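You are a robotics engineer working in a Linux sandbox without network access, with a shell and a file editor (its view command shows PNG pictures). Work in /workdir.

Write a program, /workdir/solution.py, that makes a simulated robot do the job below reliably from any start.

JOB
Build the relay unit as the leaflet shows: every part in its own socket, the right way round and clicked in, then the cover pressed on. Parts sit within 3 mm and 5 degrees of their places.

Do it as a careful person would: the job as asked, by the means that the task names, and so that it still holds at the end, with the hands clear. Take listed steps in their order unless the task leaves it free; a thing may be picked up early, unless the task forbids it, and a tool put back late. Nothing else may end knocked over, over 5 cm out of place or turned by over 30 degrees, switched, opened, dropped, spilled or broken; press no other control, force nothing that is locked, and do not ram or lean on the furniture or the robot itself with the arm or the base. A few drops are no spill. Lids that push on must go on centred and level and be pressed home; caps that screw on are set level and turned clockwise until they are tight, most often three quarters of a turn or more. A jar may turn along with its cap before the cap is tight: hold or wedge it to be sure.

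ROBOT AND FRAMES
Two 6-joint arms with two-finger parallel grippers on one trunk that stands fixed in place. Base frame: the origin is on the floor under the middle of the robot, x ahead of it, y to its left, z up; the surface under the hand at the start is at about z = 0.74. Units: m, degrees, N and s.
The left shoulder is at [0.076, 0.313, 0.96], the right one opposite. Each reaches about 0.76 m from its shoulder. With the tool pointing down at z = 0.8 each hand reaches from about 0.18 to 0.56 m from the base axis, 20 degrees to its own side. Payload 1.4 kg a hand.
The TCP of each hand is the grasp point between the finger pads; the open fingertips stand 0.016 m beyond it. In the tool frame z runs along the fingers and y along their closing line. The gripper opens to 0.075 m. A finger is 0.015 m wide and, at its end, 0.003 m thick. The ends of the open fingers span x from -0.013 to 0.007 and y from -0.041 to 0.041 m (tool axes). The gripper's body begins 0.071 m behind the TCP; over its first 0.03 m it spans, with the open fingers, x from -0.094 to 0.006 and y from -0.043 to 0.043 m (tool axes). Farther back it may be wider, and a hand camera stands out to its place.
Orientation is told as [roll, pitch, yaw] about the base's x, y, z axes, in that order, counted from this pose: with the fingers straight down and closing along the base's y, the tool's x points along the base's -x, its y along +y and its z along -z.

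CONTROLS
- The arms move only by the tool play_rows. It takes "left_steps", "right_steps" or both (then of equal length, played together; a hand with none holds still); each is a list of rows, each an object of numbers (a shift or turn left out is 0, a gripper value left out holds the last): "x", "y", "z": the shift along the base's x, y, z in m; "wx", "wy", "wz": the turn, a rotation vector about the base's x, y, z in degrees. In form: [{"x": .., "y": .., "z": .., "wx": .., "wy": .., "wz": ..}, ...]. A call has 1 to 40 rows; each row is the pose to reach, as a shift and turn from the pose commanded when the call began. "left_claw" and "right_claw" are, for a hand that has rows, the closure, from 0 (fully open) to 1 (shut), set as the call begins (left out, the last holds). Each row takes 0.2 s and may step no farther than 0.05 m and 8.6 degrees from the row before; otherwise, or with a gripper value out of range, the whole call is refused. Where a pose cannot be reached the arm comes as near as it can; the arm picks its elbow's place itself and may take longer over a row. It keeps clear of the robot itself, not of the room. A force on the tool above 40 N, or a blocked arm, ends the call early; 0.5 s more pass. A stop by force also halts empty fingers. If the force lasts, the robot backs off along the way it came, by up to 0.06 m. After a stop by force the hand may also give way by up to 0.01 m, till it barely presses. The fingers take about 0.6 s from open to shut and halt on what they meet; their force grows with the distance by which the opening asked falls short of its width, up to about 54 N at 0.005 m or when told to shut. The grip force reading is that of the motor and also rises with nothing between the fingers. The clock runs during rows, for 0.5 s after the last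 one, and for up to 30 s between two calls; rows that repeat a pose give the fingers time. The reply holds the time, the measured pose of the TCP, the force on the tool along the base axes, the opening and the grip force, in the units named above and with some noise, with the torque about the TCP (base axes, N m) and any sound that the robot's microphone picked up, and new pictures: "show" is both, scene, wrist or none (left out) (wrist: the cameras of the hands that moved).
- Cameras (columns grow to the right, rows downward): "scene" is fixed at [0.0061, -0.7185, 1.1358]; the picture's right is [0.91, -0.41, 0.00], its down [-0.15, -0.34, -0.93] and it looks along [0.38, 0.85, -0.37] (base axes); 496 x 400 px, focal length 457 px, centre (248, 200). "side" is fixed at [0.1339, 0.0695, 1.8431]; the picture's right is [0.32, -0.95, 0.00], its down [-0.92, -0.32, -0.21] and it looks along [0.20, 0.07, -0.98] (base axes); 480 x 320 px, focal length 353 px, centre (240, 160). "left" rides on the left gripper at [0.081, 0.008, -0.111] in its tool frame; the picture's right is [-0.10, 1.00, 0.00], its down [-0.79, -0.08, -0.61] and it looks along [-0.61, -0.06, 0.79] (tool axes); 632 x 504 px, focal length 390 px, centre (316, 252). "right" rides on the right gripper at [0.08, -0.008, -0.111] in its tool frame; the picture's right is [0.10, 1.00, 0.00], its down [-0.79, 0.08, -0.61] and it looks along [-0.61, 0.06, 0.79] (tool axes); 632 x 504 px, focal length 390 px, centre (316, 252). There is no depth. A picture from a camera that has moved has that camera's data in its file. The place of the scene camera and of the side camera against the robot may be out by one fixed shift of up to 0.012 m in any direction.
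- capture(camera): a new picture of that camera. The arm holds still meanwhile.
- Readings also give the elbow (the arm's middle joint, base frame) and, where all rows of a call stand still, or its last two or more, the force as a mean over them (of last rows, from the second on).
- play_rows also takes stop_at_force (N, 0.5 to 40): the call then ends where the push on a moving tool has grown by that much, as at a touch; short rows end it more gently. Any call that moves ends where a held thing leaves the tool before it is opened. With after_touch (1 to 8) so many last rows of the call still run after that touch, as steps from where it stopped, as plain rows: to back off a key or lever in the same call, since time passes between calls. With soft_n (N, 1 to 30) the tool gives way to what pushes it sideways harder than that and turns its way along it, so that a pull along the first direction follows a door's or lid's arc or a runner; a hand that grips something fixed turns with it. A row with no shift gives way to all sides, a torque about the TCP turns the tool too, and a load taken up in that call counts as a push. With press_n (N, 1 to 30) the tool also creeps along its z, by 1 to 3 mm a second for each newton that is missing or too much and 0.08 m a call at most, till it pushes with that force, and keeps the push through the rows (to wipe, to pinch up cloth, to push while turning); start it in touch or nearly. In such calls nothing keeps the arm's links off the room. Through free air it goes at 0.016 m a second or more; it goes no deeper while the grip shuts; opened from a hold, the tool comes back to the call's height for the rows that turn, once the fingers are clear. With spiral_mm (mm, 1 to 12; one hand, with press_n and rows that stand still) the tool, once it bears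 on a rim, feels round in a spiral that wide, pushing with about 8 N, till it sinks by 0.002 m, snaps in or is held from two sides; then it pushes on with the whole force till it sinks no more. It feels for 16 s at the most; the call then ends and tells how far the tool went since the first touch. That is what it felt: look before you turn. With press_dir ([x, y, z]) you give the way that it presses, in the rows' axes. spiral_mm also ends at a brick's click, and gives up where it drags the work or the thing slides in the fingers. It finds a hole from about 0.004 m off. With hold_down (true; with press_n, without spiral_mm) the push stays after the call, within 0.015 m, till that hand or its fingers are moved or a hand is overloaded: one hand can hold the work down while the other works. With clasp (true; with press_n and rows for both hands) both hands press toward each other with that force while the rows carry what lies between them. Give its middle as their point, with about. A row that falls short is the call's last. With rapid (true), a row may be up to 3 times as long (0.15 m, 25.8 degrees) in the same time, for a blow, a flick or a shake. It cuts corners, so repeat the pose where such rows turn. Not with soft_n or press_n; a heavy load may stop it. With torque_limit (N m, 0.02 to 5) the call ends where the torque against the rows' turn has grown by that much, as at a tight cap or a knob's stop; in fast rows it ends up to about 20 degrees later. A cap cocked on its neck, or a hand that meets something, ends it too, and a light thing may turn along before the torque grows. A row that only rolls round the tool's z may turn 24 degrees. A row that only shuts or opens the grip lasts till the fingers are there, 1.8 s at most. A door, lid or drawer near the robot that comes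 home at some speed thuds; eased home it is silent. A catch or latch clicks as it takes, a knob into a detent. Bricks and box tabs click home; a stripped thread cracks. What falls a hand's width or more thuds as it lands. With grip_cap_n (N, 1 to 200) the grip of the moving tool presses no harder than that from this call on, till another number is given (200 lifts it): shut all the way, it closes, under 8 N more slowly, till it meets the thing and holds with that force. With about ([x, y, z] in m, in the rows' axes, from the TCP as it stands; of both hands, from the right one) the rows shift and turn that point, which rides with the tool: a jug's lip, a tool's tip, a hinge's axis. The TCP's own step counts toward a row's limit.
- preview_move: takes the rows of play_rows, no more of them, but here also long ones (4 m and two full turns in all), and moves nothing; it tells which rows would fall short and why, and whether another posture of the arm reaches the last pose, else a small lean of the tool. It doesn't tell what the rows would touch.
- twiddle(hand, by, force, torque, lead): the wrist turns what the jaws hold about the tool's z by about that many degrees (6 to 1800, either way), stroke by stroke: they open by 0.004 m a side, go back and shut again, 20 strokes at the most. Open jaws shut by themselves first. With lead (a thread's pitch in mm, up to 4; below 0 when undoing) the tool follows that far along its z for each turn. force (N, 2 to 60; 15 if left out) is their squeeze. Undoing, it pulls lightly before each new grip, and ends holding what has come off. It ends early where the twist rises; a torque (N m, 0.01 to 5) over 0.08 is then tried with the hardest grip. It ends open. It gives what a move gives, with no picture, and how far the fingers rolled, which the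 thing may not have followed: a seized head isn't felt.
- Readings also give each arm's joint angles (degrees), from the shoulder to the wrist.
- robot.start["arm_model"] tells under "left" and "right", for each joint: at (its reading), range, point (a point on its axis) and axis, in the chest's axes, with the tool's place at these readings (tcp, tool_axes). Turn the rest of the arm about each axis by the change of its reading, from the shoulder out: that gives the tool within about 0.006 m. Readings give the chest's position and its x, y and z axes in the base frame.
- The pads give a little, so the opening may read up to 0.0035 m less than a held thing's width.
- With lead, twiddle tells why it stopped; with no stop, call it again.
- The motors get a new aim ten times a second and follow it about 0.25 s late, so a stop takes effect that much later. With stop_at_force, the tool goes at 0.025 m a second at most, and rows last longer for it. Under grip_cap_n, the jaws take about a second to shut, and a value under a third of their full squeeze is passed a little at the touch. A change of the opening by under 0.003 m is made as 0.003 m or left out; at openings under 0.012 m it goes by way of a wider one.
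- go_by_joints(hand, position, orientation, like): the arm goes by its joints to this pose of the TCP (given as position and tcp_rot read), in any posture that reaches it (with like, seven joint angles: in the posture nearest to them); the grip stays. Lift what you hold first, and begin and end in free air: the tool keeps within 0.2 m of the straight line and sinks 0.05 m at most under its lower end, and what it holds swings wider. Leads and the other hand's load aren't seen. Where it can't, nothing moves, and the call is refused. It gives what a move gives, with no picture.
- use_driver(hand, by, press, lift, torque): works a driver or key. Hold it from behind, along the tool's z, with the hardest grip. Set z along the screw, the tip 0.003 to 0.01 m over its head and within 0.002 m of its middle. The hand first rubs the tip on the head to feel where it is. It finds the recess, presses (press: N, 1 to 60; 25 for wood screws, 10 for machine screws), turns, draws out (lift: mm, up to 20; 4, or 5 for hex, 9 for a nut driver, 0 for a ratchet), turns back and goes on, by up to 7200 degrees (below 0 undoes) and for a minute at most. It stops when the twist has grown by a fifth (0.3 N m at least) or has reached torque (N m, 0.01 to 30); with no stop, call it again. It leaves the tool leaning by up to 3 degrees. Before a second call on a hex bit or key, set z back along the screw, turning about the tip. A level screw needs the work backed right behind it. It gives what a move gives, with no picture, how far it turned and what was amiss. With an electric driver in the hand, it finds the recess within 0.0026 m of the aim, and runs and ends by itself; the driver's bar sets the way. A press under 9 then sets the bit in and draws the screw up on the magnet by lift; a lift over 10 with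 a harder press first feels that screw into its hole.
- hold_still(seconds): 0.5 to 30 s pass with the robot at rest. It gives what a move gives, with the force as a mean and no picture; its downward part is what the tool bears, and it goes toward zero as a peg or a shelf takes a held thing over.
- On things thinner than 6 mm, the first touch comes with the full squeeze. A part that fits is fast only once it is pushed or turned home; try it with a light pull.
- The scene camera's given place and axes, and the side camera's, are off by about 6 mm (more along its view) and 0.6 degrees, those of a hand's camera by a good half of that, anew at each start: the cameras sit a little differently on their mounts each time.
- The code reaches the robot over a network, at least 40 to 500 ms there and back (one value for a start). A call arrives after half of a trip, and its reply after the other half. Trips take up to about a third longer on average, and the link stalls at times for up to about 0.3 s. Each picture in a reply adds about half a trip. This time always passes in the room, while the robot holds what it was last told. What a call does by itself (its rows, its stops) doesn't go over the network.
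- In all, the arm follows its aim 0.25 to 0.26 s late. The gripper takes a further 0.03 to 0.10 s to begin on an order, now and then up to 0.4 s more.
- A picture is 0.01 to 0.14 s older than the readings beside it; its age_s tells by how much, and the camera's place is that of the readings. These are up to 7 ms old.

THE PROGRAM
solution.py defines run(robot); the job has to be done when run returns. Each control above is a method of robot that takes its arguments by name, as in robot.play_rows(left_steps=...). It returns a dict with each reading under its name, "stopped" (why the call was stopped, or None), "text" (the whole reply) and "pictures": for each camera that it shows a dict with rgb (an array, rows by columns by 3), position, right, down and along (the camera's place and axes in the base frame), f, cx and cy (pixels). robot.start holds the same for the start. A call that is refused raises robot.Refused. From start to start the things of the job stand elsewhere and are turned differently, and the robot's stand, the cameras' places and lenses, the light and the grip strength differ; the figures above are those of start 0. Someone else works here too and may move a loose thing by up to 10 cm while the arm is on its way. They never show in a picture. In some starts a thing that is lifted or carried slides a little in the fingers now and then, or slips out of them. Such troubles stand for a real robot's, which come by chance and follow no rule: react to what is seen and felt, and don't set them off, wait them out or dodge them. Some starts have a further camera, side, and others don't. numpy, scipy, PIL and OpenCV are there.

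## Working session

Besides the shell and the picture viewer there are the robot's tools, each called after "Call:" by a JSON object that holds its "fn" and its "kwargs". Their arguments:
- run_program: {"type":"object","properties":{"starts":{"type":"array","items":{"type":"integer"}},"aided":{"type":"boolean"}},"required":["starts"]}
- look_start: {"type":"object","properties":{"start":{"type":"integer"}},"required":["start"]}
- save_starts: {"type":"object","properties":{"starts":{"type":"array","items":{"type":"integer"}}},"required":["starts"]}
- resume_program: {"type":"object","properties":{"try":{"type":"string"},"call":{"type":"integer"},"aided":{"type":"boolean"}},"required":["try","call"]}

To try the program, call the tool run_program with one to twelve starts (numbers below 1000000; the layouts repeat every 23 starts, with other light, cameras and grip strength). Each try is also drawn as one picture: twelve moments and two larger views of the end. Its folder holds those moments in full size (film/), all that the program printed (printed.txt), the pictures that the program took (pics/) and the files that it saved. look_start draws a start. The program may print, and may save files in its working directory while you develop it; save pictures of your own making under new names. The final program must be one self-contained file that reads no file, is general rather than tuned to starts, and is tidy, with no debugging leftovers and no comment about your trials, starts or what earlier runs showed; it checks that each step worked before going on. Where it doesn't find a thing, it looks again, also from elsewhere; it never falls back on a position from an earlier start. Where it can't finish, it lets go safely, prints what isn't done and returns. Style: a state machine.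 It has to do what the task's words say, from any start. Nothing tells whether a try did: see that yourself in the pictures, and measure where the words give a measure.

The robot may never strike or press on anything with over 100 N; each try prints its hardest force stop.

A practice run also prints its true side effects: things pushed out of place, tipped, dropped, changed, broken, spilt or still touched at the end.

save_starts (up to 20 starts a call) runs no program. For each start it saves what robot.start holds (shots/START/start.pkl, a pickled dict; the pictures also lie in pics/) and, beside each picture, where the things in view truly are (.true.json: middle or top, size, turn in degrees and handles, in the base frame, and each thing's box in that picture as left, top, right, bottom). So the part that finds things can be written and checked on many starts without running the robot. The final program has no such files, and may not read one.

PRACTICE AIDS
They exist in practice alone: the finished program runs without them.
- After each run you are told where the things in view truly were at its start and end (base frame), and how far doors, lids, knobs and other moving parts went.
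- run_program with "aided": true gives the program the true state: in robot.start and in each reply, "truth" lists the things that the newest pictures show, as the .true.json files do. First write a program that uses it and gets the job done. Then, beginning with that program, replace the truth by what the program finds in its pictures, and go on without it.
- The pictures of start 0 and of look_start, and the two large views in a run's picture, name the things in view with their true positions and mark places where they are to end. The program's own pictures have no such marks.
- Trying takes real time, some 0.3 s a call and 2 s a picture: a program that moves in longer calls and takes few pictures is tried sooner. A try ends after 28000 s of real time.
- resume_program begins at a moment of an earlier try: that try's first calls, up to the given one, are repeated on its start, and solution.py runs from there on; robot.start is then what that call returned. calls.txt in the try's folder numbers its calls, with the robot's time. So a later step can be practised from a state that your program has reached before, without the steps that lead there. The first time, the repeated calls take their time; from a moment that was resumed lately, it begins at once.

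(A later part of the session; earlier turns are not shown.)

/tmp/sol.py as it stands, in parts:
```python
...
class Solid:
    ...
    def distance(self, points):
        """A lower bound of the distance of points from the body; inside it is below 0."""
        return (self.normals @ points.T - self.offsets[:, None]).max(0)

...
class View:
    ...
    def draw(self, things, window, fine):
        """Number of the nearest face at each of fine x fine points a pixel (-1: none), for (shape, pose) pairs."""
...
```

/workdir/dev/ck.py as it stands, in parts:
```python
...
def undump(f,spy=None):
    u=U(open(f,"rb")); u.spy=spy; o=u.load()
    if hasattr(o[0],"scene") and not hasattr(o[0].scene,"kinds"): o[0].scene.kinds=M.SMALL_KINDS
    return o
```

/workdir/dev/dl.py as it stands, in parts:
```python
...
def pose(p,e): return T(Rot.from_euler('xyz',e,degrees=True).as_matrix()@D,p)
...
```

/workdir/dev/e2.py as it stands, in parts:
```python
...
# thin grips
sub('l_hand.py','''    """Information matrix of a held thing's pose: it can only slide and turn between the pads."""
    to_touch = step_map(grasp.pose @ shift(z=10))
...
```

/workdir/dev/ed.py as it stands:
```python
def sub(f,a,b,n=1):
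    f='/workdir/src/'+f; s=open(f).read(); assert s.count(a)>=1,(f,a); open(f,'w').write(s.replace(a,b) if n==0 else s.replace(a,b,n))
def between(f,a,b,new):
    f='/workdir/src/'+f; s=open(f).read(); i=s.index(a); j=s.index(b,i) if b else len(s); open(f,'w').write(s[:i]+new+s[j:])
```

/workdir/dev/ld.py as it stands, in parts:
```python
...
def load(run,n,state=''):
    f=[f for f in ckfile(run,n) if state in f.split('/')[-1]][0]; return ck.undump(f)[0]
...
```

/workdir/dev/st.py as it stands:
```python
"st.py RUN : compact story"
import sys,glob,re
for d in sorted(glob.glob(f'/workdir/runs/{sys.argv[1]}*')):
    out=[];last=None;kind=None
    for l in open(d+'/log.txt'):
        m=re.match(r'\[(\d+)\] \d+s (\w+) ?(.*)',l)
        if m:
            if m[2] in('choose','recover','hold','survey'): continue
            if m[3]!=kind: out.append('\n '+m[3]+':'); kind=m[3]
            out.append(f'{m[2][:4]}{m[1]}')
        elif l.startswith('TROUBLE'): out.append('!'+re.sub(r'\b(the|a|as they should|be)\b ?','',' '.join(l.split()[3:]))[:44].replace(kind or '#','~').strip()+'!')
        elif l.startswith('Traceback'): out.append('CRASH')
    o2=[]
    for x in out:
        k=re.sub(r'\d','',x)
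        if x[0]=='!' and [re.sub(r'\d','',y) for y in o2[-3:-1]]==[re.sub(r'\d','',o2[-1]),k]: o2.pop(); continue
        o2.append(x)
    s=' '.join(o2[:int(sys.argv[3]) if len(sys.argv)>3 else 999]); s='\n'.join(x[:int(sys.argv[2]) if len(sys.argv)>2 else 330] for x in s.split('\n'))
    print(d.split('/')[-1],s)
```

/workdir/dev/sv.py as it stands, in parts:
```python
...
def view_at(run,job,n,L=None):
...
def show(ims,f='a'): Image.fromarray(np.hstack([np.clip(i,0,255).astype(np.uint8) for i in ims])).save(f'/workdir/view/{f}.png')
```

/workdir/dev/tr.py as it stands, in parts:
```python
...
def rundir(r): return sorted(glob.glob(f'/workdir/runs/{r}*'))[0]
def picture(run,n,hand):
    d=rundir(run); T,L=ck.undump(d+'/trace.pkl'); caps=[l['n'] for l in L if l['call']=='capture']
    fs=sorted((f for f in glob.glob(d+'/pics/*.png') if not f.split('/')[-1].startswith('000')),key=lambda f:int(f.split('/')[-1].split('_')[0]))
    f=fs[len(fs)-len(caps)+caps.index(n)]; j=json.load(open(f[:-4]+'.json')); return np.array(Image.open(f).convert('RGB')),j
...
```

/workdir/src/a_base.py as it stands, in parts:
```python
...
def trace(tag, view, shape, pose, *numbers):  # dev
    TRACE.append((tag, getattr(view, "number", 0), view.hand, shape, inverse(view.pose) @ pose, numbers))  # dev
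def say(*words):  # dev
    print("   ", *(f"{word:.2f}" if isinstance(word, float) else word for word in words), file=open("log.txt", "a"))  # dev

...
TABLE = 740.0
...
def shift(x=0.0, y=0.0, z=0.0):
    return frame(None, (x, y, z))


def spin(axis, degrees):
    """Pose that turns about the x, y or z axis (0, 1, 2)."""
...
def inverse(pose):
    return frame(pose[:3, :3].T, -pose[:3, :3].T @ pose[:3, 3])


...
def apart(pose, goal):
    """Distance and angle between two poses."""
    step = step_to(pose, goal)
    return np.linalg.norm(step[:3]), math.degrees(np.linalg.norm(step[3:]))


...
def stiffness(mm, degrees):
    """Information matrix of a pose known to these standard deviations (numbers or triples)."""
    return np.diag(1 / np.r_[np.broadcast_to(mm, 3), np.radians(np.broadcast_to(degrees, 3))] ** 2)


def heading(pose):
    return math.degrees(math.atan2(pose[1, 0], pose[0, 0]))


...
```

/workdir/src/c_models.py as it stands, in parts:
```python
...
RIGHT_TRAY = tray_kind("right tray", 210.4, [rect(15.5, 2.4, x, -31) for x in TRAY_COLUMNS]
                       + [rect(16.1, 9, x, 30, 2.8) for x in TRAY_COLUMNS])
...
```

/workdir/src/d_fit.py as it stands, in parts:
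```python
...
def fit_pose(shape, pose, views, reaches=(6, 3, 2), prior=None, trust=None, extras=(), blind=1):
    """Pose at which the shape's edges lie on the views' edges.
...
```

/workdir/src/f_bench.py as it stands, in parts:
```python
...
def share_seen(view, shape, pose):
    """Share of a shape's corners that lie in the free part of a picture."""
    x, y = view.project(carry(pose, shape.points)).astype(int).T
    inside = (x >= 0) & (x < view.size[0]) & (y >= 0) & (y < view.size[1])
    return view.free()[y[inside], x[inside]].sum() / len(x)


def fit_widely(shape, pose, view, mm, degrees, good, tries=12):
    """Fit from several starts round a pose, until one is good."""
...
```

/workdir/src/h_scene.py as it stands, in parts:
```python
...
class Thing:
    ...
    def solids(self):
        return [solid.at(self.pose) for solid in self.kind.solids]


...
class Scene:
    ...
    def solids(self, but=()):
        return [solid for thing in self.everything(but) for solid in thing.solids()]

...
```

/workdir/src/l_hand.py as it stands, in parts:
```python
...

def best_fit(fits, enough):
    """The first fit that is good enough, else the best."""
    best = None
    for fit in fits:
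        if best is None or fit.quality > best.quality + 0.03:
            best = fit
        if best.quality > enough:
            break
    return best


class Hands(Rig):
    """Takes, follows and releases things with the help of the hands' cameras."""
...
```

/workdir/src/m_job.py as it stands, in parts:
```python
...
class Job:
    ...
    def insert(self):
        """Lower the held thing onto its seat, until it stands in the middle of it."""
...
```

View /workdir/view/a.png

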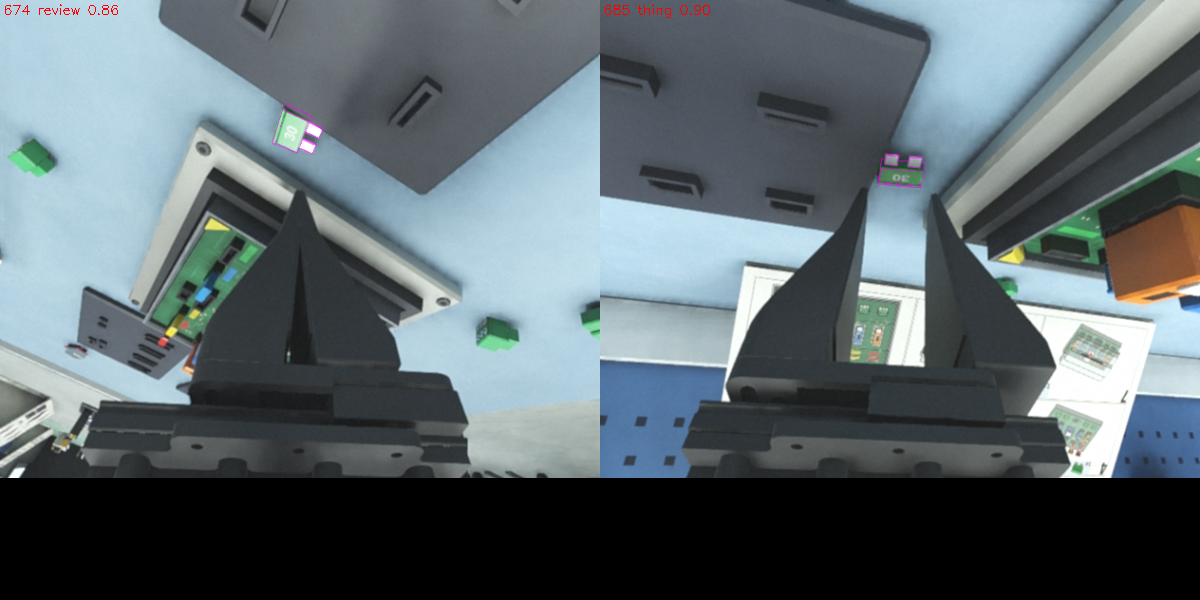

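```bash
cd /workdir; cat src/h_scene.py; cat dev/sv.py dev/ld.py
```

```text
from g_parts import *

# ----------------------------------------------------------------------------- what is where


BENCH = [box(3000, 3000, TABLE - 200, TABLE)]
TRUNK = [box(360, 890, 835, 920, 4), box(90, 90, 895, 1000, 60, 300), box(90, 90, 895, 1000, 60, -300)]
FURNITURE = BENCH + TRUNK


def turned(kind, pose, rot):
    """A thing's pose after a turn about its middle."""
    middle = carry(pose, kind.shape.middle)
    return frame(rot, middle - rot @ middle) @ pose


def levelled(kind, pose, stands):
    """The nearest pose in which a thing lies flat, in one of some ways."""
    up = max((pose[:3, :3] @ RESTING[stand][2, :3] for stand in stands), key=lambda up: up[2])
    return turned(kind, pose, turn(unit(np.cross(up, UP)) * math.acos(min(1, up[2]))))


class Thing:
    def __init__(self, kind, pose):
        self.kind, self.pose = kind, pose
        self.in_hand = False

    @property
    def middle(self):
        return carry(self.pose, self.kind.shape.middle)

    def solids(self):
        return [solid.at(self.pose) for solid in self.kind.solids]


class Part(Thing):
    """A small part, with all the guesses that may still explain it."""

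    def __init__(self, guesses):
        super().__init__(None, None)
        self.settle(guesses)

    def settle(self, guesses):
        self.guesses = []
        for guess in sorted(guesses, key=lambda guess: -guess.score):
            if all(not guess.same(other) for other in self.guesses):
                self.guesses.append(guess)
        best = self.guesses[0]
        self.guesses = [guess for guess in self.guesses[:6] if guess.score > best.score - 900]
        self.kind, self.pose = best.kind, best.pose
        self.lead = min([best.score - guess.score for guess in self.guesses[1:]], default=900)
        self.mistakable = any(guess.kind is not best.kind and guess.score > best.score - 200 for guess in self.guesses)
        self.plausible = best.quality > 0.6 and best.latest > (230 if best.kind is SINK else 0)


def balance(view):
    """Set a view's colour gain from the mat in it; tell whether it showed enough of the mat."""
    colours = view.smooth[::4, ::4][view.free()[::4, ::4] > 0]
    red, green, blue = colours.T
    colours = colours[(blue > 1.08 * red) & (blue < 1.7 * red) & (green > 100)]
    if len(colours) > 1500:
        gain = np.median(colours, 0) / MAT
        view.gain = gain / math.sqrt(gain.mean())
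    return len(colours) > 1500


def sight_room(point, view, solids):
    """How far solids stay from the line between a camera and a point."""
    ray = view.pose[:3, 3] - point
    return clearance((point + unit(ray) * np.arange(6, np.linalg.norm(ray), 3)[:, None])[None], 0.0, solids, 5.0)[0]


class Scene:
    """The fixtures on the bench and the loose things, as far as they are known."""

    TRAYS = ((LEFT_TRAY, 70, 283), (RIGHT_TRAY, 65, -278))

    def __init__(self):
        self.calibration = Calibration()
        self.fixtures, self.things, self.last_seen, self.hints, self.mat = {}, [], {}, [], None
        self.kinds = SMALL_KINDS

    def everything(self, but=()):
        return [thing for thing in [*self.fixtures.values(), *self.things] if thing not in but]

    def shapes(self, but=()):
        return [(thing.kind.shape, thing.pose) for thing in self.everything(but)]

    def shapes_near(self, thing):
        """Those that may hide some of a thing."""
        return [(other.kind.shape, other.pose) for other in self.everything([thing]) if other.kind is not LEAFLET
                and np.linalg.norm(other.middle - thing.middle) < max(thing.kind.radius, other.kind.radius * thing.in_hand) + 30]

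    def solids(self, but=()):
        return [solid for thing in self.everything(but) for solid in thing.solids()]

    def forget(self, thing):
        self.last_seen[thing.kind.colour or thing.kind] = thing.middle
        self.things = [other for other in self.things if other is not thing]

    def expect(self, kinds):
        """Note which kinds are still loose; a part that was taken for any other gets its next best guess."""
        self.kinds = [kind for kind in SMALL_KINDS if kind in kinds]
        for part in [thing for thing in self.things if thing.kind.small and thing.kind not in kinds]:
            guesses = [guess for guess in part.guesses if guess.kind in kinds]
            if guesses:
                part.settle(guesses)
            else:
                self.forget(part)

    def floors(self, points):
        """Height of what a part would lie on at each point."""
        heights = np.arange(TABLE + 60, TABLE - 0.1, -0.5)
        lines = (points[:, None] * (1, 1, 0) + heights[:, None] * UP).reshape(-1, 1, 3)
        solids = BENCH + self.solids([thing for thing in self.things if thing.kind.small])
        return heights[(clearance(lines, 0.0, solids, 1.0).reshape(len(points), -1) < 0.01).argmax(1)]

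    def floor(self, point):
        return self.floors(point[None])[0]

    def place_views(self, views):
        for view in views:
            view.tool = self.calibration.true_pose(view.hand, view.joints)
            view.pose = view.tool @ inverse(view.mount)

    def recalibrate(self, views):
        self.calibration.solve()
        self.place_views(views)
        for name, pose in self.calibration.marks.items():
            self.fixtures[name].pose = pose

    def sight(self, view, name, mm, tries):
        """Find a fixture in a view, if enough of it is there, and note it for the calibration."""
        fixture = self.fixtures[name]
        shape, pose = fixture.kind.shape, fixture.pose
        if self.calibration.has_seen(name, view) or share_seen(view, shape, pose) < 0.55:
            return
        fit = fit_widely(shape, pose, view, mm, mm / 4, 0.8, tries)
        if fit.quality > (0.77 if fixture.kind is NEST else 0.7) and fit.count > 100:
            self.calibration.sight(name, view, fit)

    def add_fixture(self, kind, pose):
        self.calibration.add_mark(kind.name, pose)
        self.fixtures[kind.name] = Thing(kind, self.calibration.marks[kind.name])

    def find_nest(self, views, hand):
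        """Find the nest in one hand's views and get a first calibration of that arm from it."""
        own, known = [view for view in views if view.hand == hand], self.fixtures.get("nest")
        near, radius = (known.pose[:3, 3], 70) if known else ((480, 40, TABLE), 200)
        hints = [(*search_mosaic(mosaic([view]), NEST.shape, near, radius, range(-106, -73, 4)), view) for view in own]
        for pose, _, view in sorted(hints, key=lambda hint: -hint[1])[:8]:
            fit = fit_widely(NEST.shape, pose, view, 8, 2, 0.8, 8)
            if fit.quality > 0.77 and share_seen(view, NEST.shape, fit.pose) > 0.5:
                if not known:
                    self.add_fixture(NEST, fit.pose)
                self.calibration.sight("nest", view, fit)
                self.recalibrate(views)
                for other in own:
                    self.sight(other, "nest", 4, 3)
                    self.recalibrate(views)
                return True
        return False

    def find_fixtures(self, views):
        """Find the trays, the board's rest, the leaflet and the mat's outline, and calibrate on them."""
        nest, plan = self.fixtures["nest"].pose, mosaic(views)
        for kind, x, y in self.TRAYS:
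            pose, score = search_mosaic(plan, kind.shape, (nest[0, 3] + x, nest[1, 3] + y, TABLE), 80, range(-120, -59, 3))
            if score > 0.45:
                self.add_fixture(kind, pose)
        for view in views:
            for name in self.calibration.marks:
                self.sight(view, name, 3, 2)
            self.recalibrate(views)
        self.find_rest(views)
        plan = mosaic(views, TABLE)
        leaflet = find_leaflet(plan, nest)
        if leaflet is None:
            leaflet = shift(nest[0, 3] + 185, nest[1, 3], TABLE) @ spin(2, -90)
        self.fixtures["leaflet"] = Thing(LEAFLET, leaflet)
        grey, u, v = grey_and_tint(plan.smooth)
        level, a, b = grey_and_tint(MAT)
        matte = (np.hypot(u / grey - a / level, v / grey - b / level) < 0.07) & (grey > 0.7 * level) & plan.covered
        self.mat = cv2.convexHull(plan.ground(largest_patch(matte, 5), TABLE)[:, :2].astype(np.float32))

    def find_rest(self, views):
        near = carry(shift(*self.fixtures["nest"].pose[:2, 3]), (-129, 277, TABLE))
        pose, score = search_mosaic(mosaic(views), REST.shape, near, 80, range(-120, -59, 3))
        if score > 0.35:
            self.fixtures["rest"] = Thing(REST, pose)

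    def replace(self, kind, pose):
        """Note where the only thing of a kind now is (None: unknown)."""
        self.things = [thing for thing in self.things if thing.kind is not kind]
        if pose is not None:
            self.things.append(Thing(kind, pose))
            return self.things[-1]

    def find_board(self, views):
        plan = mosaic(views, TABLE + 16)
        patch = largest_patch(cv2.blur(greenness(plan.smooth), (11, 11)) > 6, 15)
        if len(patch) > 500:
            near = plan.ground(patch.mean(0), TABLE + 16)
            pose, _ = search_mosaic(plan, BOARD.shape, near, 50, range(0, 360, 5), greenness)
            for view in sorted(views, key=lambda view: -share_seen(view, BOARD.shape, pose))[:4]:
                for way in (pose, pose @ spin(2, 180)):
                    fit = fit_widely(BOARD.shape, way, view, 6, 4, 0.8, 5)
                    if fit.quality > 0.75:
                        return self.replace(BOARD, fit.pose)
        return self.replace(BOARD, None)

    def find_cover(self, views):
        """Look for two thin dark lines side by side."""
        others = self.shapes([thing for thing in self.things if thing.kind is COVER])
        best = Fit(None, None, 0.72, [])
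        for pose in strip_pairs(views, others, self.mat):
            for view in sorted(views, key=lambda view: -strips_shown(view, pose))[:2]:
                fit = fit_pose(COVER.shape, pose, [view], (10, 5, 3, 2), pose, stiffness((8, 4, 1.5), (0.5, 0.5, 4)), blind=2)
                if fit.quality > best.quality and fit.count > 40:
                    best = fit
            if best.quality > 0.8:
                break
        return self.replace(COVER, best.pose)

    def on_mat(self, point):
        """How far inside the mat's outline a point lies."""
        return cv2.pointPolygonTest(self.mat, (float(point[0]), float(point[1])), True)

    def blobs(self, view, but=()):
        """Patches of a part's colour that no known thing explains, as (area, colour, point on the bench)."""
        small = view.shrunk(2)
        paints = expected_paints(small, self.shapes(but), (0, 0, *small.size))
        rgb, names = small.smooth / small.gain, list(PAINT)
        hidden = widen((paints == -2) | (paints == names.index("paper")), 3)
        masks = {}
        for colour in ("orange", "blue", "red", "yellow", "green"):
            similar = np.nonzero(likeness(list(PAINT.values()), colour) > 0.02)[0]
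            masks[colour] = (likeness(rgb, colour) > 0.55) & ~widen(np.isin(paints, similar), 3) & ~hidden
        grey = cv2.cvtColor(view.smooth, cv2.COLOR_RGB2GRAY)
        ripple = cv2.resize(np.abs(grey - cv2.GaussianBlur(grey, (0, 0), 1.5)), paints.shape[::-1], interpolation=cv2.INTER_AREA)
        hidden |= widen(np.isin(paints, [names.index("frame"), names.index("finger")]), 2)
        plain = ~widen(np.any(list(masks.values()), 0) | hidden, 2) & ~widen(cv2.Laplacian(paints.astype(np.float32), -1) != 0, 1)
        masks["fin"] = cv2.blur(((ripple > 3) & plain & (likeness(rgb, "metal") > 0.3)).astype(np.float32), (7, 7)) > 0.5
        found = []
        for colour, mask in masks.items():
            _, _, stats, centres = cv2.connectedComponentsWithStats(cv2.morphologyEx(mask.astype(np.uint8), cv2.MORPH_CLOSE, None))
            for (*_, pixels), centre in zip(stats[1:], centres[1:]):
                point = small.ground(centre, TABLE + 10)
                distance = np.linalg.norm(point - view.pose[:3, 3])
                area = pixels * (carry(inverse(view.pose), point)[2] / small.focal) ** 2
                if 35 < area < 2500 and pixels > 8 and distance < 650 and self.on_mat(point) > (5 if colour == "fin" else -15):
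                    found.append((area, colour, point))
        return found

    def evidence(self, view, middle, radius, but):
        return Evidence(view, middle, radius, self.shapes(but))

    def identify(self, view, colour, point, closely, but=()):
        """The guesses that may explain a patch of colour."""
        kinds = [kind for kind in self.kinds if kind.colour == colour or (kind.colour, colour) == ("orange", "yellow")]
        if not kinds:
            return []
        pixel = view.project(point)
        floor = self.floor(view.ground(pixel, self.floor(point) + 8))
        evidence = self.evidence(view, view.ground(pixel, floor + 8), max(kind.radius for kind in kinds), but)
        if not evidence.valid or evidence.shown < 0.9:
            return []
        if sight_room(point, view, self.fixtures["leaflet"].solids()) < -12:
            return []
        glaring = [solid for thing in self.things if thing.kind is COVER for solid in thing.solids()]
        if colour == "fin" and (evidence.odd > 0.35 or sight_room(point, view, glaring) < 0):
            return []
        guesses = []
        for kind in kinds:
            for pose in lying_poses(kind, evidence, floor, closely):
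                guess = Guess(kind, pose, about_middle(kind, pose, (8, 8, 3), (8, 8, 15)))
                guesses.append(guess.follow(view, evidence, 0.1, False))
        return guesses

    def find_parts(self, view, centre, radius, closely):
        """Add the parts that a view shows round a point and that aren't known yet; other patches are kept as hints."""
        tried, patches = [], self.blobs(view)
        while True:
            blobs = [(area, colour, point) for area, colour, point in patches
                     if np.linalg.norm((point - centre)[:2]) < radius
                     and all(colour != old or np.linalg.norm(point - place) > 10 for old, place in tried)]
            if not blobs:
                break
            _, colour, point = max(blobs, key=lambda blob: blob[0] * (0.05 if blob[1] == "fin" else 1))
            tried.append((colour, point))
            guesses = self.identify(view, colour, point, closely)
            if guesses:
                part = Part(guesses)
                if part.plausible and all(np.linalg.norm(part.middle - other.middle) > 9 for other in self.things):
                    self.rest(part, view)
                    self.things.append(part)
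                    patches = self.blobs(view)
        self.hints += [(colour, point) for area, colour, point in patches if colour != "fin" or area > 600]
        known = [(thing.kind.colour, thing.middle) for thing in self.things if thing.kind.small]
        self.hints = [(colour, point) for colour, point in self.hints
                      if all(colour != other or np.linalg.norm(point - place) > 25 for other, place in known)]

    def hint(self, colour):
        """Take out the latest hint at a part of some colour, along with those near it; None if there is none."""
        latest = next((point for other, point in reversed(self.hints) if other == colour), None)
        self.hints = [(other, point) for other, point in self.hints if other != colour or np.linalg.norm(point - latest) > 30]
        return latest

    def review(self, part, view):
        """Weigh a part's guesses by one more view, along with new ones if they fit it badly."""
        evidence = self.evidence(view, part.middle, part.kind.radius, [part])
        if evidence.valid:
            earlier, middle = part.guesses[0].score, part.middle
            part.settle([guess.follow(view, evidence, 1.5, True) for guess in part.guesses])
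            if part.guesses[0].quality < 0.8:
                fresh = self.identify(view, part.kind.colour, middle, True, [part])
                for guess in fresh:
                    guess.score += earlier - 60
                part.settle(part.guesses + fresh)
            self.rest(part, view)

    def confirm(self, part, view):
        """Take a forgotten part back if a view bears out its old guesses well; return it in a list, if so."""
        if all(np.linalg.norm(part.middle - other.middle) > 12 for other in self.things):
            self.review(part, view)
            if part.plausible and part.guesses[0].quality > 0.7 and part.guesses[0].latest > 200:
                self.things.append(part)
                return [part]
        return []

    def refresh(self, view):
        """Forget the loose parts that a view ought to show and doesn't, or that were doubtful, and add those that are new."""
        for thing in [thing for thing in self.things if thing.kind.small and not thing.in_hand]:
            if np.linalg.norm(thing.middle - view.pose[:3, 3]) < 330 and sight_room(thing.middle, view, self.solids([thing])) > 1.5:
                evidence = self.evidence(view, thing.middle, thing.kind.radius, [thing])
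                if evidence.valid and evidence.shown > 0.9:
                    score, pose = evidence.slide(thing.kind.shape, thing.pose)
                    if score < -150 or apart(pose, thing.pose)[0] > 6 or thing.guesses[0].score < 200:
                        trace("gone", view, thing.kind.shape, thing.pose, score)  # dev
                        self.forget(thing)
        self.find_parts(view, view.pose[:3, 3], 300, False)

    def rest(self, thing, view):
        """Lay a thing flat, if it nearly lies so, and move a part along a view's ray toward what it must lie on."""
        flat = levelled(thing.kind, thing.pose, thing.kind.stands)
        if apart(flat, thing.pose)[1] < (6 if thing.kind.small else 1.5):
            thing.pose = flat
        if thing.kind.small and thing.pose[2, 2] < 0.95:
            points, ray = carry(thing.pose, thing.kind.skin), thing.middle - view.pose[:3, 3]
            lowest = points[:, 2].min()
            rise = min(self.floors(points[points[:, 2] < lowest + 2]) - lowest, key=lambda rise: abs(rise - 1))
            height_doubt = ray[2] * np.linalg.norm(ray) / (500 * thing.kind.radius)
            if -2.5 < rise < 8:
                thing.pose = shift(*ray * rise / ray[2] * height_doubt ** 2 / (height_doubt ** 2 + 1.4)) @ thing.pose
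"survey views of a run, offline"
import sys; sys.path.insert(0,'/workdir/dev')
from ld import *
import tr,json
from PIL import Image
def view_at(run,job,n,L=None):
    L=L or ck.undump(tr.rundir(run)+'/trace.pkl')[1]
    rgb,j=tr.picture(run,n,None); cap=[l for l in L if l['n']==n][0]; arm=copy.copy(job.arms[cap['kw']['camera']])
    r=[l for l in L if l['n']<n and l['call']!='capture'][-1]; name=arm.name
    roll,pitch,yaw=r[name+'_tcp_rot']; reading=shift(*1000*np.array(r[name+'_position']))@spin(2,yaw)@spin(1,pitch)@spin(0,roll)@spin(1,180)
    v=View(dict(rgb=rgb,f=j['f'],cx=j['cx'],cy=j['cy']),None); v.hand,v.mount,v.joints,v.number=name,arm.mount,joints_for(name,reading),n
    v.blockers=[(fingers_shape(round(2000*r[name+'_opening'])/2),arm.mount),(PALM,arm.mount)]; job.scene.place_views([v])
    if not balance(v): v.gain=arm.gain
    return v
def survey(run):
    n=min(int(f.split('/')[-1].split('_')[0]) for f in glob.glob(tr.rundir(run)+'/ck/*_choose.pkl')); job=load(run,n,'choose')
    L=ck.undump(tr.rundir(run)+'/trace.pkl')[1]
    return job,[view_at(run,job,l['n'],L) for l in L if l['call']=='capture' and l['n']<=n],L
def show(ims,f='a'): Image.fromarray(np.hstack([np.clip(i,0,255).astype(np.uint8) for i in ims])).save(f'/workdir/view/{f}.png')
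"load a checkpoint offline"
import sys,glob,time; sys.path.insert(0,'/workdir/dev'); import ck
from m_job import *
np.set_printoptions(precision=1,suppress=True,linewidth=170)
def ckfile(run,n):
    d=sorted(glob.glob(f'/workdir/runs/{run}*'))[0]; return glob.glob(f'{d}/ck/{n}_*.pkl')
def load(run,n,state=''):
    f=[f for f in ckfile(run,n) if state in f.split('/')[-1]][0]; return ck.undump(f)[0]
def why(job,arm,goal):
    rig=job.rig; other=rig.other(arm); solids=rig.solids(arm)+[STRAY_THINGS]; start=arm.tool
    print('start',start[:3,3],arm.joints(start),'goal',goal[:3,3],arm.joints(goal),'other',other.tool[:3,3])
    for c in arm.courses(start,goal)[:5]:
        p=c(np.linspace(0,1,13)); j=arm.joints(p)
        print(' room',arm.room(p,arm.opening,solids,30),'load',arm.load_room(p,solids,30).min(),'oth',arm.room_to(other,p).min(),'lim',((j>LOW_LIMIT-2)&(j<HIGH_LIMIT+2)).all(0)*1)
```

```bash
cd /workdir; cat > /tmp/a.py <<'EOF'
import sys; sys.path.insert(0,'/workdir/dev')
from sv import *
run='050_start237'
job=load(run,687,'recover')
ims=[]
for n in (674,685):
    v=view_at(run,job,n)
    rgb,j=tr.picture(run,n,None)
    items=[(t.kind.shape,inverse(v.pose)@t.pose) for t in job.scene.fixtures.values() if t.kind.name!='leaflet']
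    ims.append(tr.draw(rgb,j,items[:3],600,25,True))
print([(k,t.pose[:3,3],heading(t.pose)) for k,t in job.scene.fixtures.items()])
print(job.thing.middle)
for s in RIGHT_TRAY.solids[:3]: print(s.low,s.high)
show(ims)
EOF
python /tmp/a.py; grep -n "TRAY" src/c_models.py
```

```text
[('nest', array([531.3, 103.5, 738.7]), -90.41073736276579), ('left tray', array([598.1, 364.1, 739.8]), -90.02150416585002), ('right tray', array([ 597.2, -166.1,  740.5]), -89.9835818224172), ('rest', array([424.4, 382.4, 740. ]), -99.0), ('leaflet', array([757.8,  95. , 740. ]), -91.0)]
[575.7 -45.2 742.2]
[-105.2  -65.2    0. ] [105.2  65.2   8. ]
[-81.8 -34.2   8. ] [-62.2 -27.8  11.5]
[-33.8 -34.2   8. ] [-14.2 -27.8  11.5]
224:TRAY_COLUMNS = (-72, -24, 24, 72)
225:LEFT_TRAY = tray_kind("left tray", 210.4, [rect(14.2, 30, x, -28, 3.9) for x in TRAY_COLUMNS] + [
227:RIGHT_TRAY = tray_kind("right tray", 210.4, [rect(15.5, 2.4, x, -31) for x in TRAY_COLUMNS]
228:                       + [rect(16.1, 9, x, 30, 2.8) for x in TRAY_COLUMNS])
```

View /workdir/view/a.png

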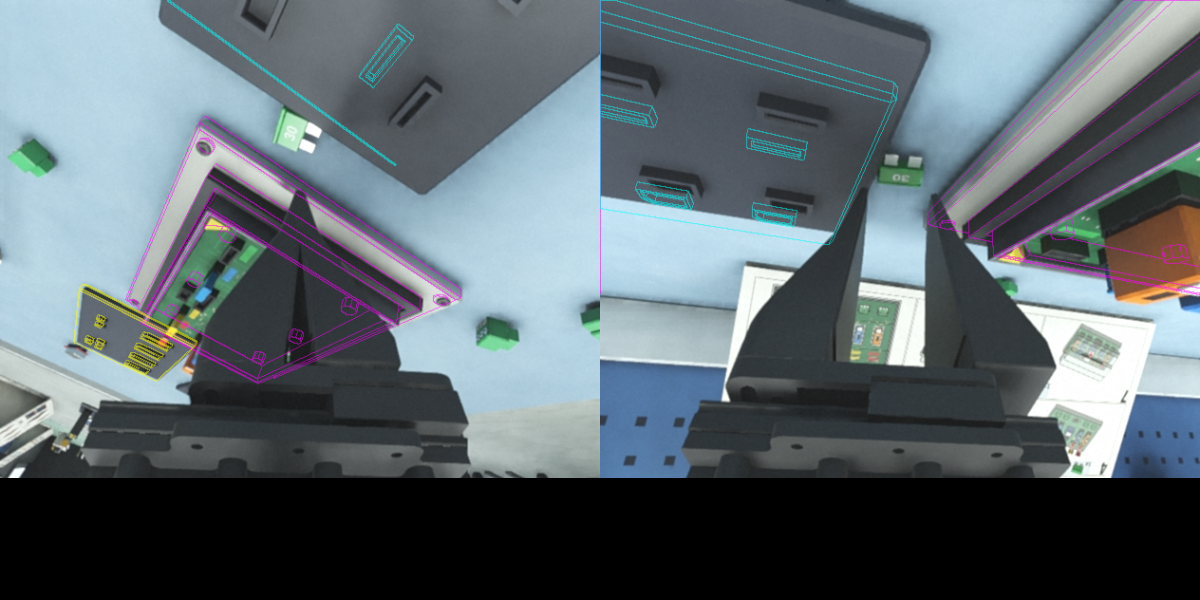

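```bash
cd /workdir; cat > /tmp/a.py <<'EOF'
import sys; sys.path.insert(0,'/workdir/dev')
from sv import *
run='050_start237'
job=load(run,687,'recover')
L=ck.undump(tr.rundir(run)+'/trace.pkl')[1]
t=job.scene.fixtures['right tray']
last=-100
for l in L:
    if l['call']=='capture' and l['n']<690 and (l['n']-last>12 or l['n']<20):
        v=view_at(run,job,l['n'],L)
        if share_seen(v,t.kind.shape,t.pose)>0.5:
            f=fit_widely(t.kind.shape,t.pose,v,12,3,0.8,8)
            print(l['n'],l['tag'],v.hand,round(f.quality,2),f.pose[:3,3]-t.pose[:3,3],round(heading(f.pose),1)); last=l['n']
EOF
python /tmp/a.py; python dev/st.py 050_start237 150 | sed -n 1,14p
```

```text
4 survey right 0.86 [-0.5 -0.9  0.6] -89.8
8 survey right 0.85 [-1.7  0.1  1.6] -90.1
10 survey right 0.85 [-0.  -0.5 -0.5] -90.3
12 survey right 0.83 [-0.4  0.1  0.6] -89.9
14 survey right 0.86 [-0.   0.3  0.5] -89.8
16 survey right 0.83 [ 0.4  0.6 -0.1] -89.8
89 set_down left 0.87 [-3.7  1.5 -1. ] -89.5
116 hand_over left 0.52 [ 23.9   6.7 -10.8] -82.9
130 hold left 0.74 [-2.4 -0.8 -0.7] -90.0
401 inspect left 0.82 [-2.   0.2 -0.1] -90.2
419 inspect left 0.85 [-1.6  0.8 -0.3] -90.1
478 hand_over left 0.84 [-2.4 -0.2 -2. ] -90.1
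495 hold left 0.85 [-2.4 -0.4 -1.5] -90.1
581 search right 0.83 [-6.1  0.4  1.3] -92.9
599 hand_over left 0.76 [-7.   0.6  0. ] -92.8
613 hold left 0.82 [-6.1  0.8  0.1] -92.5
672 inspect right 0.77 [-16.2   5.7  -0.4] -88.4
050_start237 
 board: insp32 pick34 inse45 push62 rele65 
 orange relay: insp69 pick74 set_87 insp93 pick98 hand111 inse130 push138 rele141 
 blue relay: insp144 pick146 inse157 push177 rele180 insp183 pick185 set_196 insp202 pick204 inse213 push225 rele228 
 orange relay: insp231 pick235 drag235 insp245 pick247 drag247 insp257 pick263 drag263 insp273 pick277 hand288 inse307 push315 rele318 
 red fuse: insp321 pick327 put_339 sear343 insp346 pick352 hand363 inse385 push391 rele394 
 yellow fuse: insp397 pick401 drag401 insp412 sear414 insp416 pick421 drag421 insp432 pick436 drag436 insp446 pick450 drag450 insp460 pick462 hand473 
 blue fuse: insp517 pick522 drag522 insp532 insp534 pick536 drag536 insp546 pick548 drag548 insp558 pick562 put_575 sear579 insp581 pick584 hand594 in
 green fuse: insp627 pick632 drag632 insp642 insp644 pick646 drag646 insp656 pick660 drag660 insp670 pick674 !fingers did not close on ~! insp689 pick
 terminal block: insp993 pick998 hand1011 inse1030 push1038 rele1041 insp1044 pick1049 hand1058 inse1077 push1087 rele1090 insp1093 pick1098 hand1111 
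 heat sink: insp1251 pick1257 inse1269 push1283 rele1286 
 radio module: sear1289 insp1295 pick1297 inse1311 push1326 inse1331 push1341 rele1344 
 cover: insp1347 pick1350 hand1361 inse1386 push1396 rele1401 
 : fini1404
```

```bash
cd /workdir; grep -n "def fit_widely" -A24 src/*.py | cut -d- -f3- | cut -c1-170; grep -n "def share_seen" -A10 src/*.py | cut -d- -f3-| cut -c1-170; grep -n "def fit_pose" -A42 src/d_fit.py | cut -d- -f2- | cut -c1-170; sed -n 215,245p src/c_models.py
```

```text
src/f_bench.py:63:def fit_widely(shape, pose, view, mm, degrees, good, tries=12):
    """Fit from several starts round a pose, until one is good."""
    best, chance = None, np.random.default_rng(0)
    for number in range(tries):
        step = chance.normal(size=6) * np.r_[mm, mm, mm / 2, degrees, degrees, degrees] * STEP_UNITS * (number > 0)
        start = best.pose if number % 3 == 2 else pose
        fit = fit_pose(shape, nudge(start, step), [view], (24, 12, 6, 3, 2), pose, stiffness(4 * mm, 4 * degrees), blind=2)
        if best is None or fit.quality > best.quality:
            best = fit
        if best.quality > good:
            break
    return best


def largest_patch(mask, opening=3):
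    """Columns and rows of the largest connected part of a mask."""
    mask = cv2.morphologyEx(mask.astype(np.uint8), cv2.MORPH_OPEN, np.ones((opening, opening)))
    count, labels, stats, _ = cv2.connectedComponentsWithStats(mask)
    if count < 2:
        return np.zeros((0, 2))
    return np.argwhere(labels == 1 + stats[1:, cv2.CC_STAT_AREA].argmax())[:, ::-1]


def find_leaflet(plan, nest):
    """Pose of the middle of the leaflet's foot, with y pointing away from the robot, or None."""
src/f_bench.py:56:def share_seen(view, shape, pose):
    """Share of a shape's corners that lie in the free part of a picture."""
    x, y = view.project(carry(pose, shape.points)).astype(int).T
    inside = (x >= 0) & (x < view.size[0]) & (y >= 0) & (y < view.size[1])
    return view.free()[y[inside], x[inside]].sum() / len(x)


def fit_widely(shape, pose, view, mm, degrees, good, tries=12):
    """Fit from several starts round a pose, until one is good."""
    best, chance = None, np.random.default_rng(0)
    for number in range(tries):
239:def fit_pose(shape, pose, views, reaches=(6, 3, 2), prior=None, trust=None, extras=(), blind=1):
    """Pose at which the shape's edges lie on the views' edges.

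    Each reach is one pass that looks so many pixels across the edges; the first blind passes use the paints' own
    colours. prior is the pose expected beforehand, trust its information matrix.
    """
    prior = pose if prior is None else prior
    trust = stiffness(30, 20) if trust is None else trust
    info, quality, sketches = np.zeros((6, 6)), 0.0, []
    for number, reach in enumerate(reaches):
        times = math.ceil(reach / 6)
        reach /= times
        sketches = [Sketch(view.shrunk(times), shape, pose, reach, number >= blind, extras) for view in views]
        sketches = [sketch for sketch in sketches if sketch.count >= 8]
        if not sketches:
            return Fit(pose, np.zeros((6, 6)), 0.0, [])
        for spread in np.geomspace(reach * 0.6, max(0.6, reach * 0.15), 9):
            info, push, found, wanted = np.zeros((6, 6)), np.zeros(6), 0.0, 1e-9
            for sketch in sketches:
                offsets, slopes = sketch.slopes(pose)
                gaps, sure = sketch.pulls(offsets, spread)
                weights = sure ** 2 / (0.3 + spread ** 2)
                info += (slopes.T * weights) @ slopes
                push += slopes.T @ (weights * gaps) * (1 + 0.25 / spread ** 2)
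                found += sure @ sketch.strength
                wanted += sketch.strength.sum()
            pose = nudge(pose, np.linalg.solve(info + trust, push + trust @ step_to(pose, prior)))
            quality = found / wanted
    return Fit(pose, info, quality, sketches)
    solids = [box(184, 114, -1.9, 0), handle, box(33, 12, 0, 5.3, 0, -41), box(33, 23, 0, 6.2, 0, 39)]
    for x in COLUMNS:
        solids += [box(17.4, 33.2, 0, 8.1, x), box(19.5, 6.4, 0, 7.1, x, 39), box(20.1, 13, 0, 7.1, x, -41)]
    return Kind("board", board_shape(), solids, [(0, handle), (1, handle)], depth=9.0)


PALM = palm_shape()
NEST = Kind("nest", nest_shape(), [box(239.8, 169.9, 0, 10), box(208.8, 138.7, 10, 19)]
            + fence((192, 122.1), (184.5, 114.5), 19, 30))
TRAY_COLUMNS = (-72, -24, 24, 72)
LEFT_TRAY = tray_kind("left tray", 210.4, [rect(14.2, 30, x, -28, 3.9) for x in TRAY_COLUMNS] + [
    rect(29.4, 5.4, -45, 29), rect(17.4, 5.4, -49, 43), disc(2.4, 33.5, 36), disc(2.4, 56.5, 36)])
RIGHT_TRAY = tray_kind("right tray", 210.4, [rect(15.5, 2.4, x, -31) for x in TRAY_COLUMNS]
                       + [rect(16.1, 9, x, 30, 2.8) for x in TRAY_COLUMNS])
REST = tray_kind("rest", 200.4, ribs=(-62, 62))
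RELAYS = {colour: relay_kind(colour) for colour in ("orange", "blue")}
FUSES = {colour: fuse_kind(colour) for colour in FUSE_COLOURS}
BLOCK, SINK, RADIO, BOARD = block_kind(), sink_kind(), radio_kind(), board_kind()
COVER = Kind("cover", cover_shape(), [box(198, 128, 0, 28), box(191, 45.6, 28, 46)], [(1, box(100, 45.6, 30, 46))],
             depth=6.0, catch=2.6, symmetric=True)
SMALL_KINDS = [*RELAYS.values(), *FUSES.values(), BLOCK, SINK, RADIO]


def leaflet_kind():
    foot, top = rect(424, 200, 0, 100), rect(424, 47, 0, 176.5)
    shape = Shape()
    shape.loft([(foot, 0), (top, 272)], "paper")
    return Kind("leaflet", shape.done(), [taper(grow(foot, 9), 0, grow(top, 9), 280)])


LEAFLET = leaflet_kind()
```

```bash
cd /workdir/dev; cat > /tmp/e.py <<'EOF'
from ed import *
sub('h_scene.py', '''    def replace(self, kind, pose):
''', '''    def follow_trays(self, view, point):
        """Find anew the trays near a point: they are loose and may have been shifted."""
        for tray in (fixture for fixture in self.fixtures.values() if fixture.kind not in (NEST, LEAFLET)):
            shape, old = tray.kind.shape, tray.pose
            if tray.solids()[0].distance(point[None])[0] < 50 and share_seen(view, shape, old) > 0.25:
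                fit = fit_widely(shape, old, view, 6, 1, 0.78, 7)
                say("tray", tray.kind.name, fit.quality, fit.count, fit.pose[:3, 3] - old[:3, 3], apart(old, fit.pose)[1])  # dev
                if fit.quality > 0.74 and fit.count > 60 and abs(fit.pose[2, 3] - TABLE) < 6:
                    tray.pose = shift(*fit.pose[:2, 3], TABLE) @ spin(2, heading(fit.pose))

    def replace(self, kind, pose):
''')
EOF
PYTHONPATH=. python /tmp/e.py; cd ..; cat > /tmp/a.py <<'EOF'
import sys; sys.path.insert(0,'/workdir/dev')
from sv import *
import a_base,h_scene
h_scene.say=lambda *a: print('   ',*[round(float(x),2) if isinstance(x,(float,np.floating)) else x for x in a])
for run in sys.argv[1:]:
    L=ck.undump(tr.rundir(run)+'/trace.pkl')[1]
    ns=sorted(int(f.split('/')[-1].split('_')[0]) for f in glob.glob(tr.rundir(run)+'/ck/*_inspect.pkl'))
    for n in ns:
        job=load(run,n,'inspect')
        if not job.thing.kind.small: continue
        c=min(l['n'] for l in L if l['call']=='capture' and l['n']>n)
        v=view_at(run,job,c,L); t=time.time()
        print(n,end='')
        job.scene.follow_trays(v,job.thing.middle)
    print()
EOF
python /tmp/a.py 050_start237 050_start230 | cut -c1-110; grep -n "def say" -A6 src/a_base.py
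```

```text
69    tray left tray 0.69 789 [-1.7  1.1  1.2] 0.15
93144    tray left tray 0.77 1217 [-1.1  1.4  0.3] 0.23
183    tray left tray 0.8 311 [-0.9  2.  -0.2] 0.3
202231245    tray left tray 0.75 206 [-2.8 -1.   3.3] 1.33
257    tray left tray 0.78 439 [-1.2  0.7 -0.1] 0.61
273321346397412    tray right tray 0.75 672 [-3.8  4.8  2.4] 0.34
416432446460517532534546558581627    tray right tray 0.74 409 [-7.5  2.8  0.6] 3.01
642    tray right tray 0.27 204 [-3.  -0.6 10.2] 2.03
644656    tray right tray 0.79 528 [ 17.8   4.8 -19.6] 5.77
670    tray right tray 0.77 755 [-16.2   5.7  -0.4] 1.65
689    tray right tray 0.78 420 [-16.2   5.3   0. ] 2.12
704    tray right tray 0.78 372 [-16.    5.6   0.3] 2.02
717    tray right tray 0.78 383 [-15.9   5.7   0. ] 1.96
732    tray right tray 0.78 759 [-13.6   5.6  -3.8] 2.92
747    tray right tray 0.78 803 [-13.4   5.4  -3.4] 2.83
762    tray right tray 0.67 867 [ 37.4 -14.3 -54.1] 3.5
779    tray right tray 0.77 371 [-15.7   5.9   0.7] 1.94
794    tray right tray 0.68 871 [ 38.1 -13.9 -55.4] 3.7
813    tray right tray 0.78 767 [-13.4   6.5  -3.5] 2.82
828    tray right tray 0.68 891 [ 37.5 -12.7 -52. ] 3.79
841    tray right tray 0.76 386 [-15.5   6.1   0.9] 1.81
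860    tray right tray 0.8 769 [-15.6   6.9   1.5] 1.66
876    tray right tray 0.78 753 [-16.1   9.2   0.5] 1.88
891    tray right tray 0.68 842 [ 49.8 -15.6 -62. ] 4.43
907    tray right tray 0.76 376 [-15.7   8.7   0.6] 2.2
932993104410931144115611601174118812511295
82    tray left tray 0.84 195 [-3.6  1.7  4. ] 1.42
100143    tray left tray 0.84 845 [-0.4  1.2  0.3] 0.2
164223    tray left tray 0.83 657 [-0.5  1.2 -0.4] 0.16
271286332378402457528531555628    tray right tray 0.76 1273 [ 0.7  0.2 -0.9] 0.32
681731782801836    tray left tray 0.82 618 [-0.6  0.3  0.2] 0.43
861
16:def say(*words):  # dev
17-    print("   ", *(f"{word:.2f}" if isinstance(word, float) else word for word in words), file=open("log.txt", "a"))  # dev
18-
19-# ----------------------------------------------------------------------------- frames (mm, degrees)
20-
21-TABLE = 740.0
22-UP = np.array([0.0, 0.0, 1.0])
```

```bash
cd /workdir/dev; cat > /tmp/e.py <<'EOF'
from ed import *
bf='''def best_fit(fits, enough):
    """The first fit that is good enough, else the best."""
    best = None
    for fit in fits:
        if best is None or fit.quality > best.quality + 0.03:
            best = fit
        if best.quality > enough:
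            break
    return best


'''
sub('l_hand.py', bf, '')
sub('d_fit.py', 'def fit_pose(', bf+'def fit_pose(')
sub('h_scene.py', '''                fit = fit_widely(shape, old, view, 6, 1, 0.78, 7)
''', '''                starts = (old @ shift(x, y) for x, y in itertools.product((0, -9, 9), repeat=2))
                level = stiffness((15, 15, 0.5), (0.1, 0.1, 3))
                fit = best_fit((fit_pose(shape, start, [view], (24, 12, 6, 3, 2), old, level, blind=2) for start in starts), 0.75)
''')
sub('h_scene.py', '''                if fit.quality > 0.74 and fit.count > 60 and abs(fit.pose[2, 3] - TABLE) < 6:
''', '''                if fit.quality > 0.72 and fit.count > 100:
''')
EOF
PYTHONPATH=. python /tmp/e.py; cd ..; python /tmp/a.py 050_start237 050_start230 050_start241 050_start240 050_start249 | cut -c1-110 | sed 's/^[0-9]*\([0-9]\{3\}\) /\1 /'
```

```text
69    tray left tray 0.69 792 [-1.7  1.1  1.1] 0.12
144    tray left tray 0.77 1209 [-1.1  1.4  0.4] 0.2
183    tray left tray 0.79 316 [-1.3  1.9  0.2] 0.08
245    tray left tray 0.71 203 [-2.   0.   1.1] 0.24
257    tray left tray 0.77 441 [-1.4  0.7  0.1] 0.33
412    tray right tray 0.75 674 [-3.9  4.7  2.3] 0.18
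627    tray right tray 0.74 416 [-7.2  2.6 -0.2] 2.75
642    tray right tray 0.44 204 [-14.4   9.3   0.6] 0.48
656    tray right tray 0.83 366 [-15.6   6.7  -0.6] 1.63
670    tray right tray 0.77 747 [-16.    5.6  -0.5] 1.63
689    tray right tray 0.78 424 [-15.5   5.3  -0.4] 1.96
704    tray right tray 0.78 373 [-15.5   5.6  -0. ] 1.9
717    tray right tray 0.78 393 [-15.4   5.7  -0.3] 1.88
732    tray right tray 0.79 801 [-14.3   5.7  -0.8] 1.83
747    tray right tray 0.79 783 [-14.2   5.5  -1. ] 1.74
762    tray right tray 0.76 787 [-14.3   5.6  -0.8] 1.72
779    tray right tray 0.77 378 [-15.1   6.    0.2] 1.85
794    tray right tray 0.78 821 [-14.4   5.8  -1.5] 1.77
813    tray right tray 0.79 743 [-14.2   6.6  -0.9] 1.76
828    tray right tray 0.78 790 [-14.1   5.9  -1. ] 1.69
841    tray right tray 0.76 390 [-15.    6.    0.4] 1.68
860    tray right tray 0.8 768 [-15.3   6.8   1.2] 1.65
876    tray right tray 0.78 746 [-16.1   9.2   0.5] 1.89
891    tray right tray 0.78 746 [-14.8   8.4  -0.7] 1.96
907    tray right tray 0.76 379 [-15.4   8.7   0.3] 2.04
932993104410931144115611601174118812511295
82    tray left tray 0.83 196 [-1.9  0.7  0.3] 0.14
143    tray left tray 0.84 845 [-0.4  1.2  0.2] 0.14
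223    tray left tray 0.83 659 [-0.6  1.1 -0.4] 0.11
628    tray right tray 0.76 1273 [ 0.8  0.2 -0.9] 0.22
836    tray left tray 0.82 615 [-0.6  0.4  0.2] 0.2
861
163    tray left tray 0.82 854 [-1.1 -1.   0.2] 0.28
222    tray left tray 0.55 193 [-2.6 -8.3  0.4] 0.08
372    tray right tray 0.8 737 [-2.1  0.4  2. ] 0.22
381    tray right tray 0.8 819 [-1.8  2.3  2.7] 0.16
542    tray right tray 0.78 1228 [-0.8  0.9  0.1] 0.16
998    tray right tray 0.76 710 [-1.8 -0.4  0.9] 0.33
208    tray left tray 0.85 327 [ 0.4 -2.2  1.4] 0.14
1232
80    tray left tray 0.74 811 [-0.3 -0.7 -0. ] 0.43
160    tray left tray 0.8 1248 [-1.3 -0.9  0.1] 0.07
185    tray left tray 0.85 523 [-2.7 -0.2  0.2] 0.52
516    tray right tray 0.81 1233 [-1.9  2.1  1.1] 0.27
697    tray right tray 0.72 298 [17.   0.9  0.2] 0.5
772    tray right tray 0.75 653 [-2.1  3.3  0.3] 0.11
980    tray left tray 0.84 517 [-1.7  0.2 -0.7] 0.34
10031009106910811100
143    tray left tray 0.74 444 [-2.5 -0.2 -1. ] 0.3
342    tray right tray 0.8 965 [-0.7  0.1 -0. ] 0.33
590    tray right tray 0.8 631 [ 0.8 -0.5 -0.1] 0.19
643    tray right tray 0.81 735 [-0.6 -0.8  0.7] 0.41
759    tray right tray 0.84 261 [-0.4 -0.3  0. ] 0.24
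808811814835850852866885936964
```

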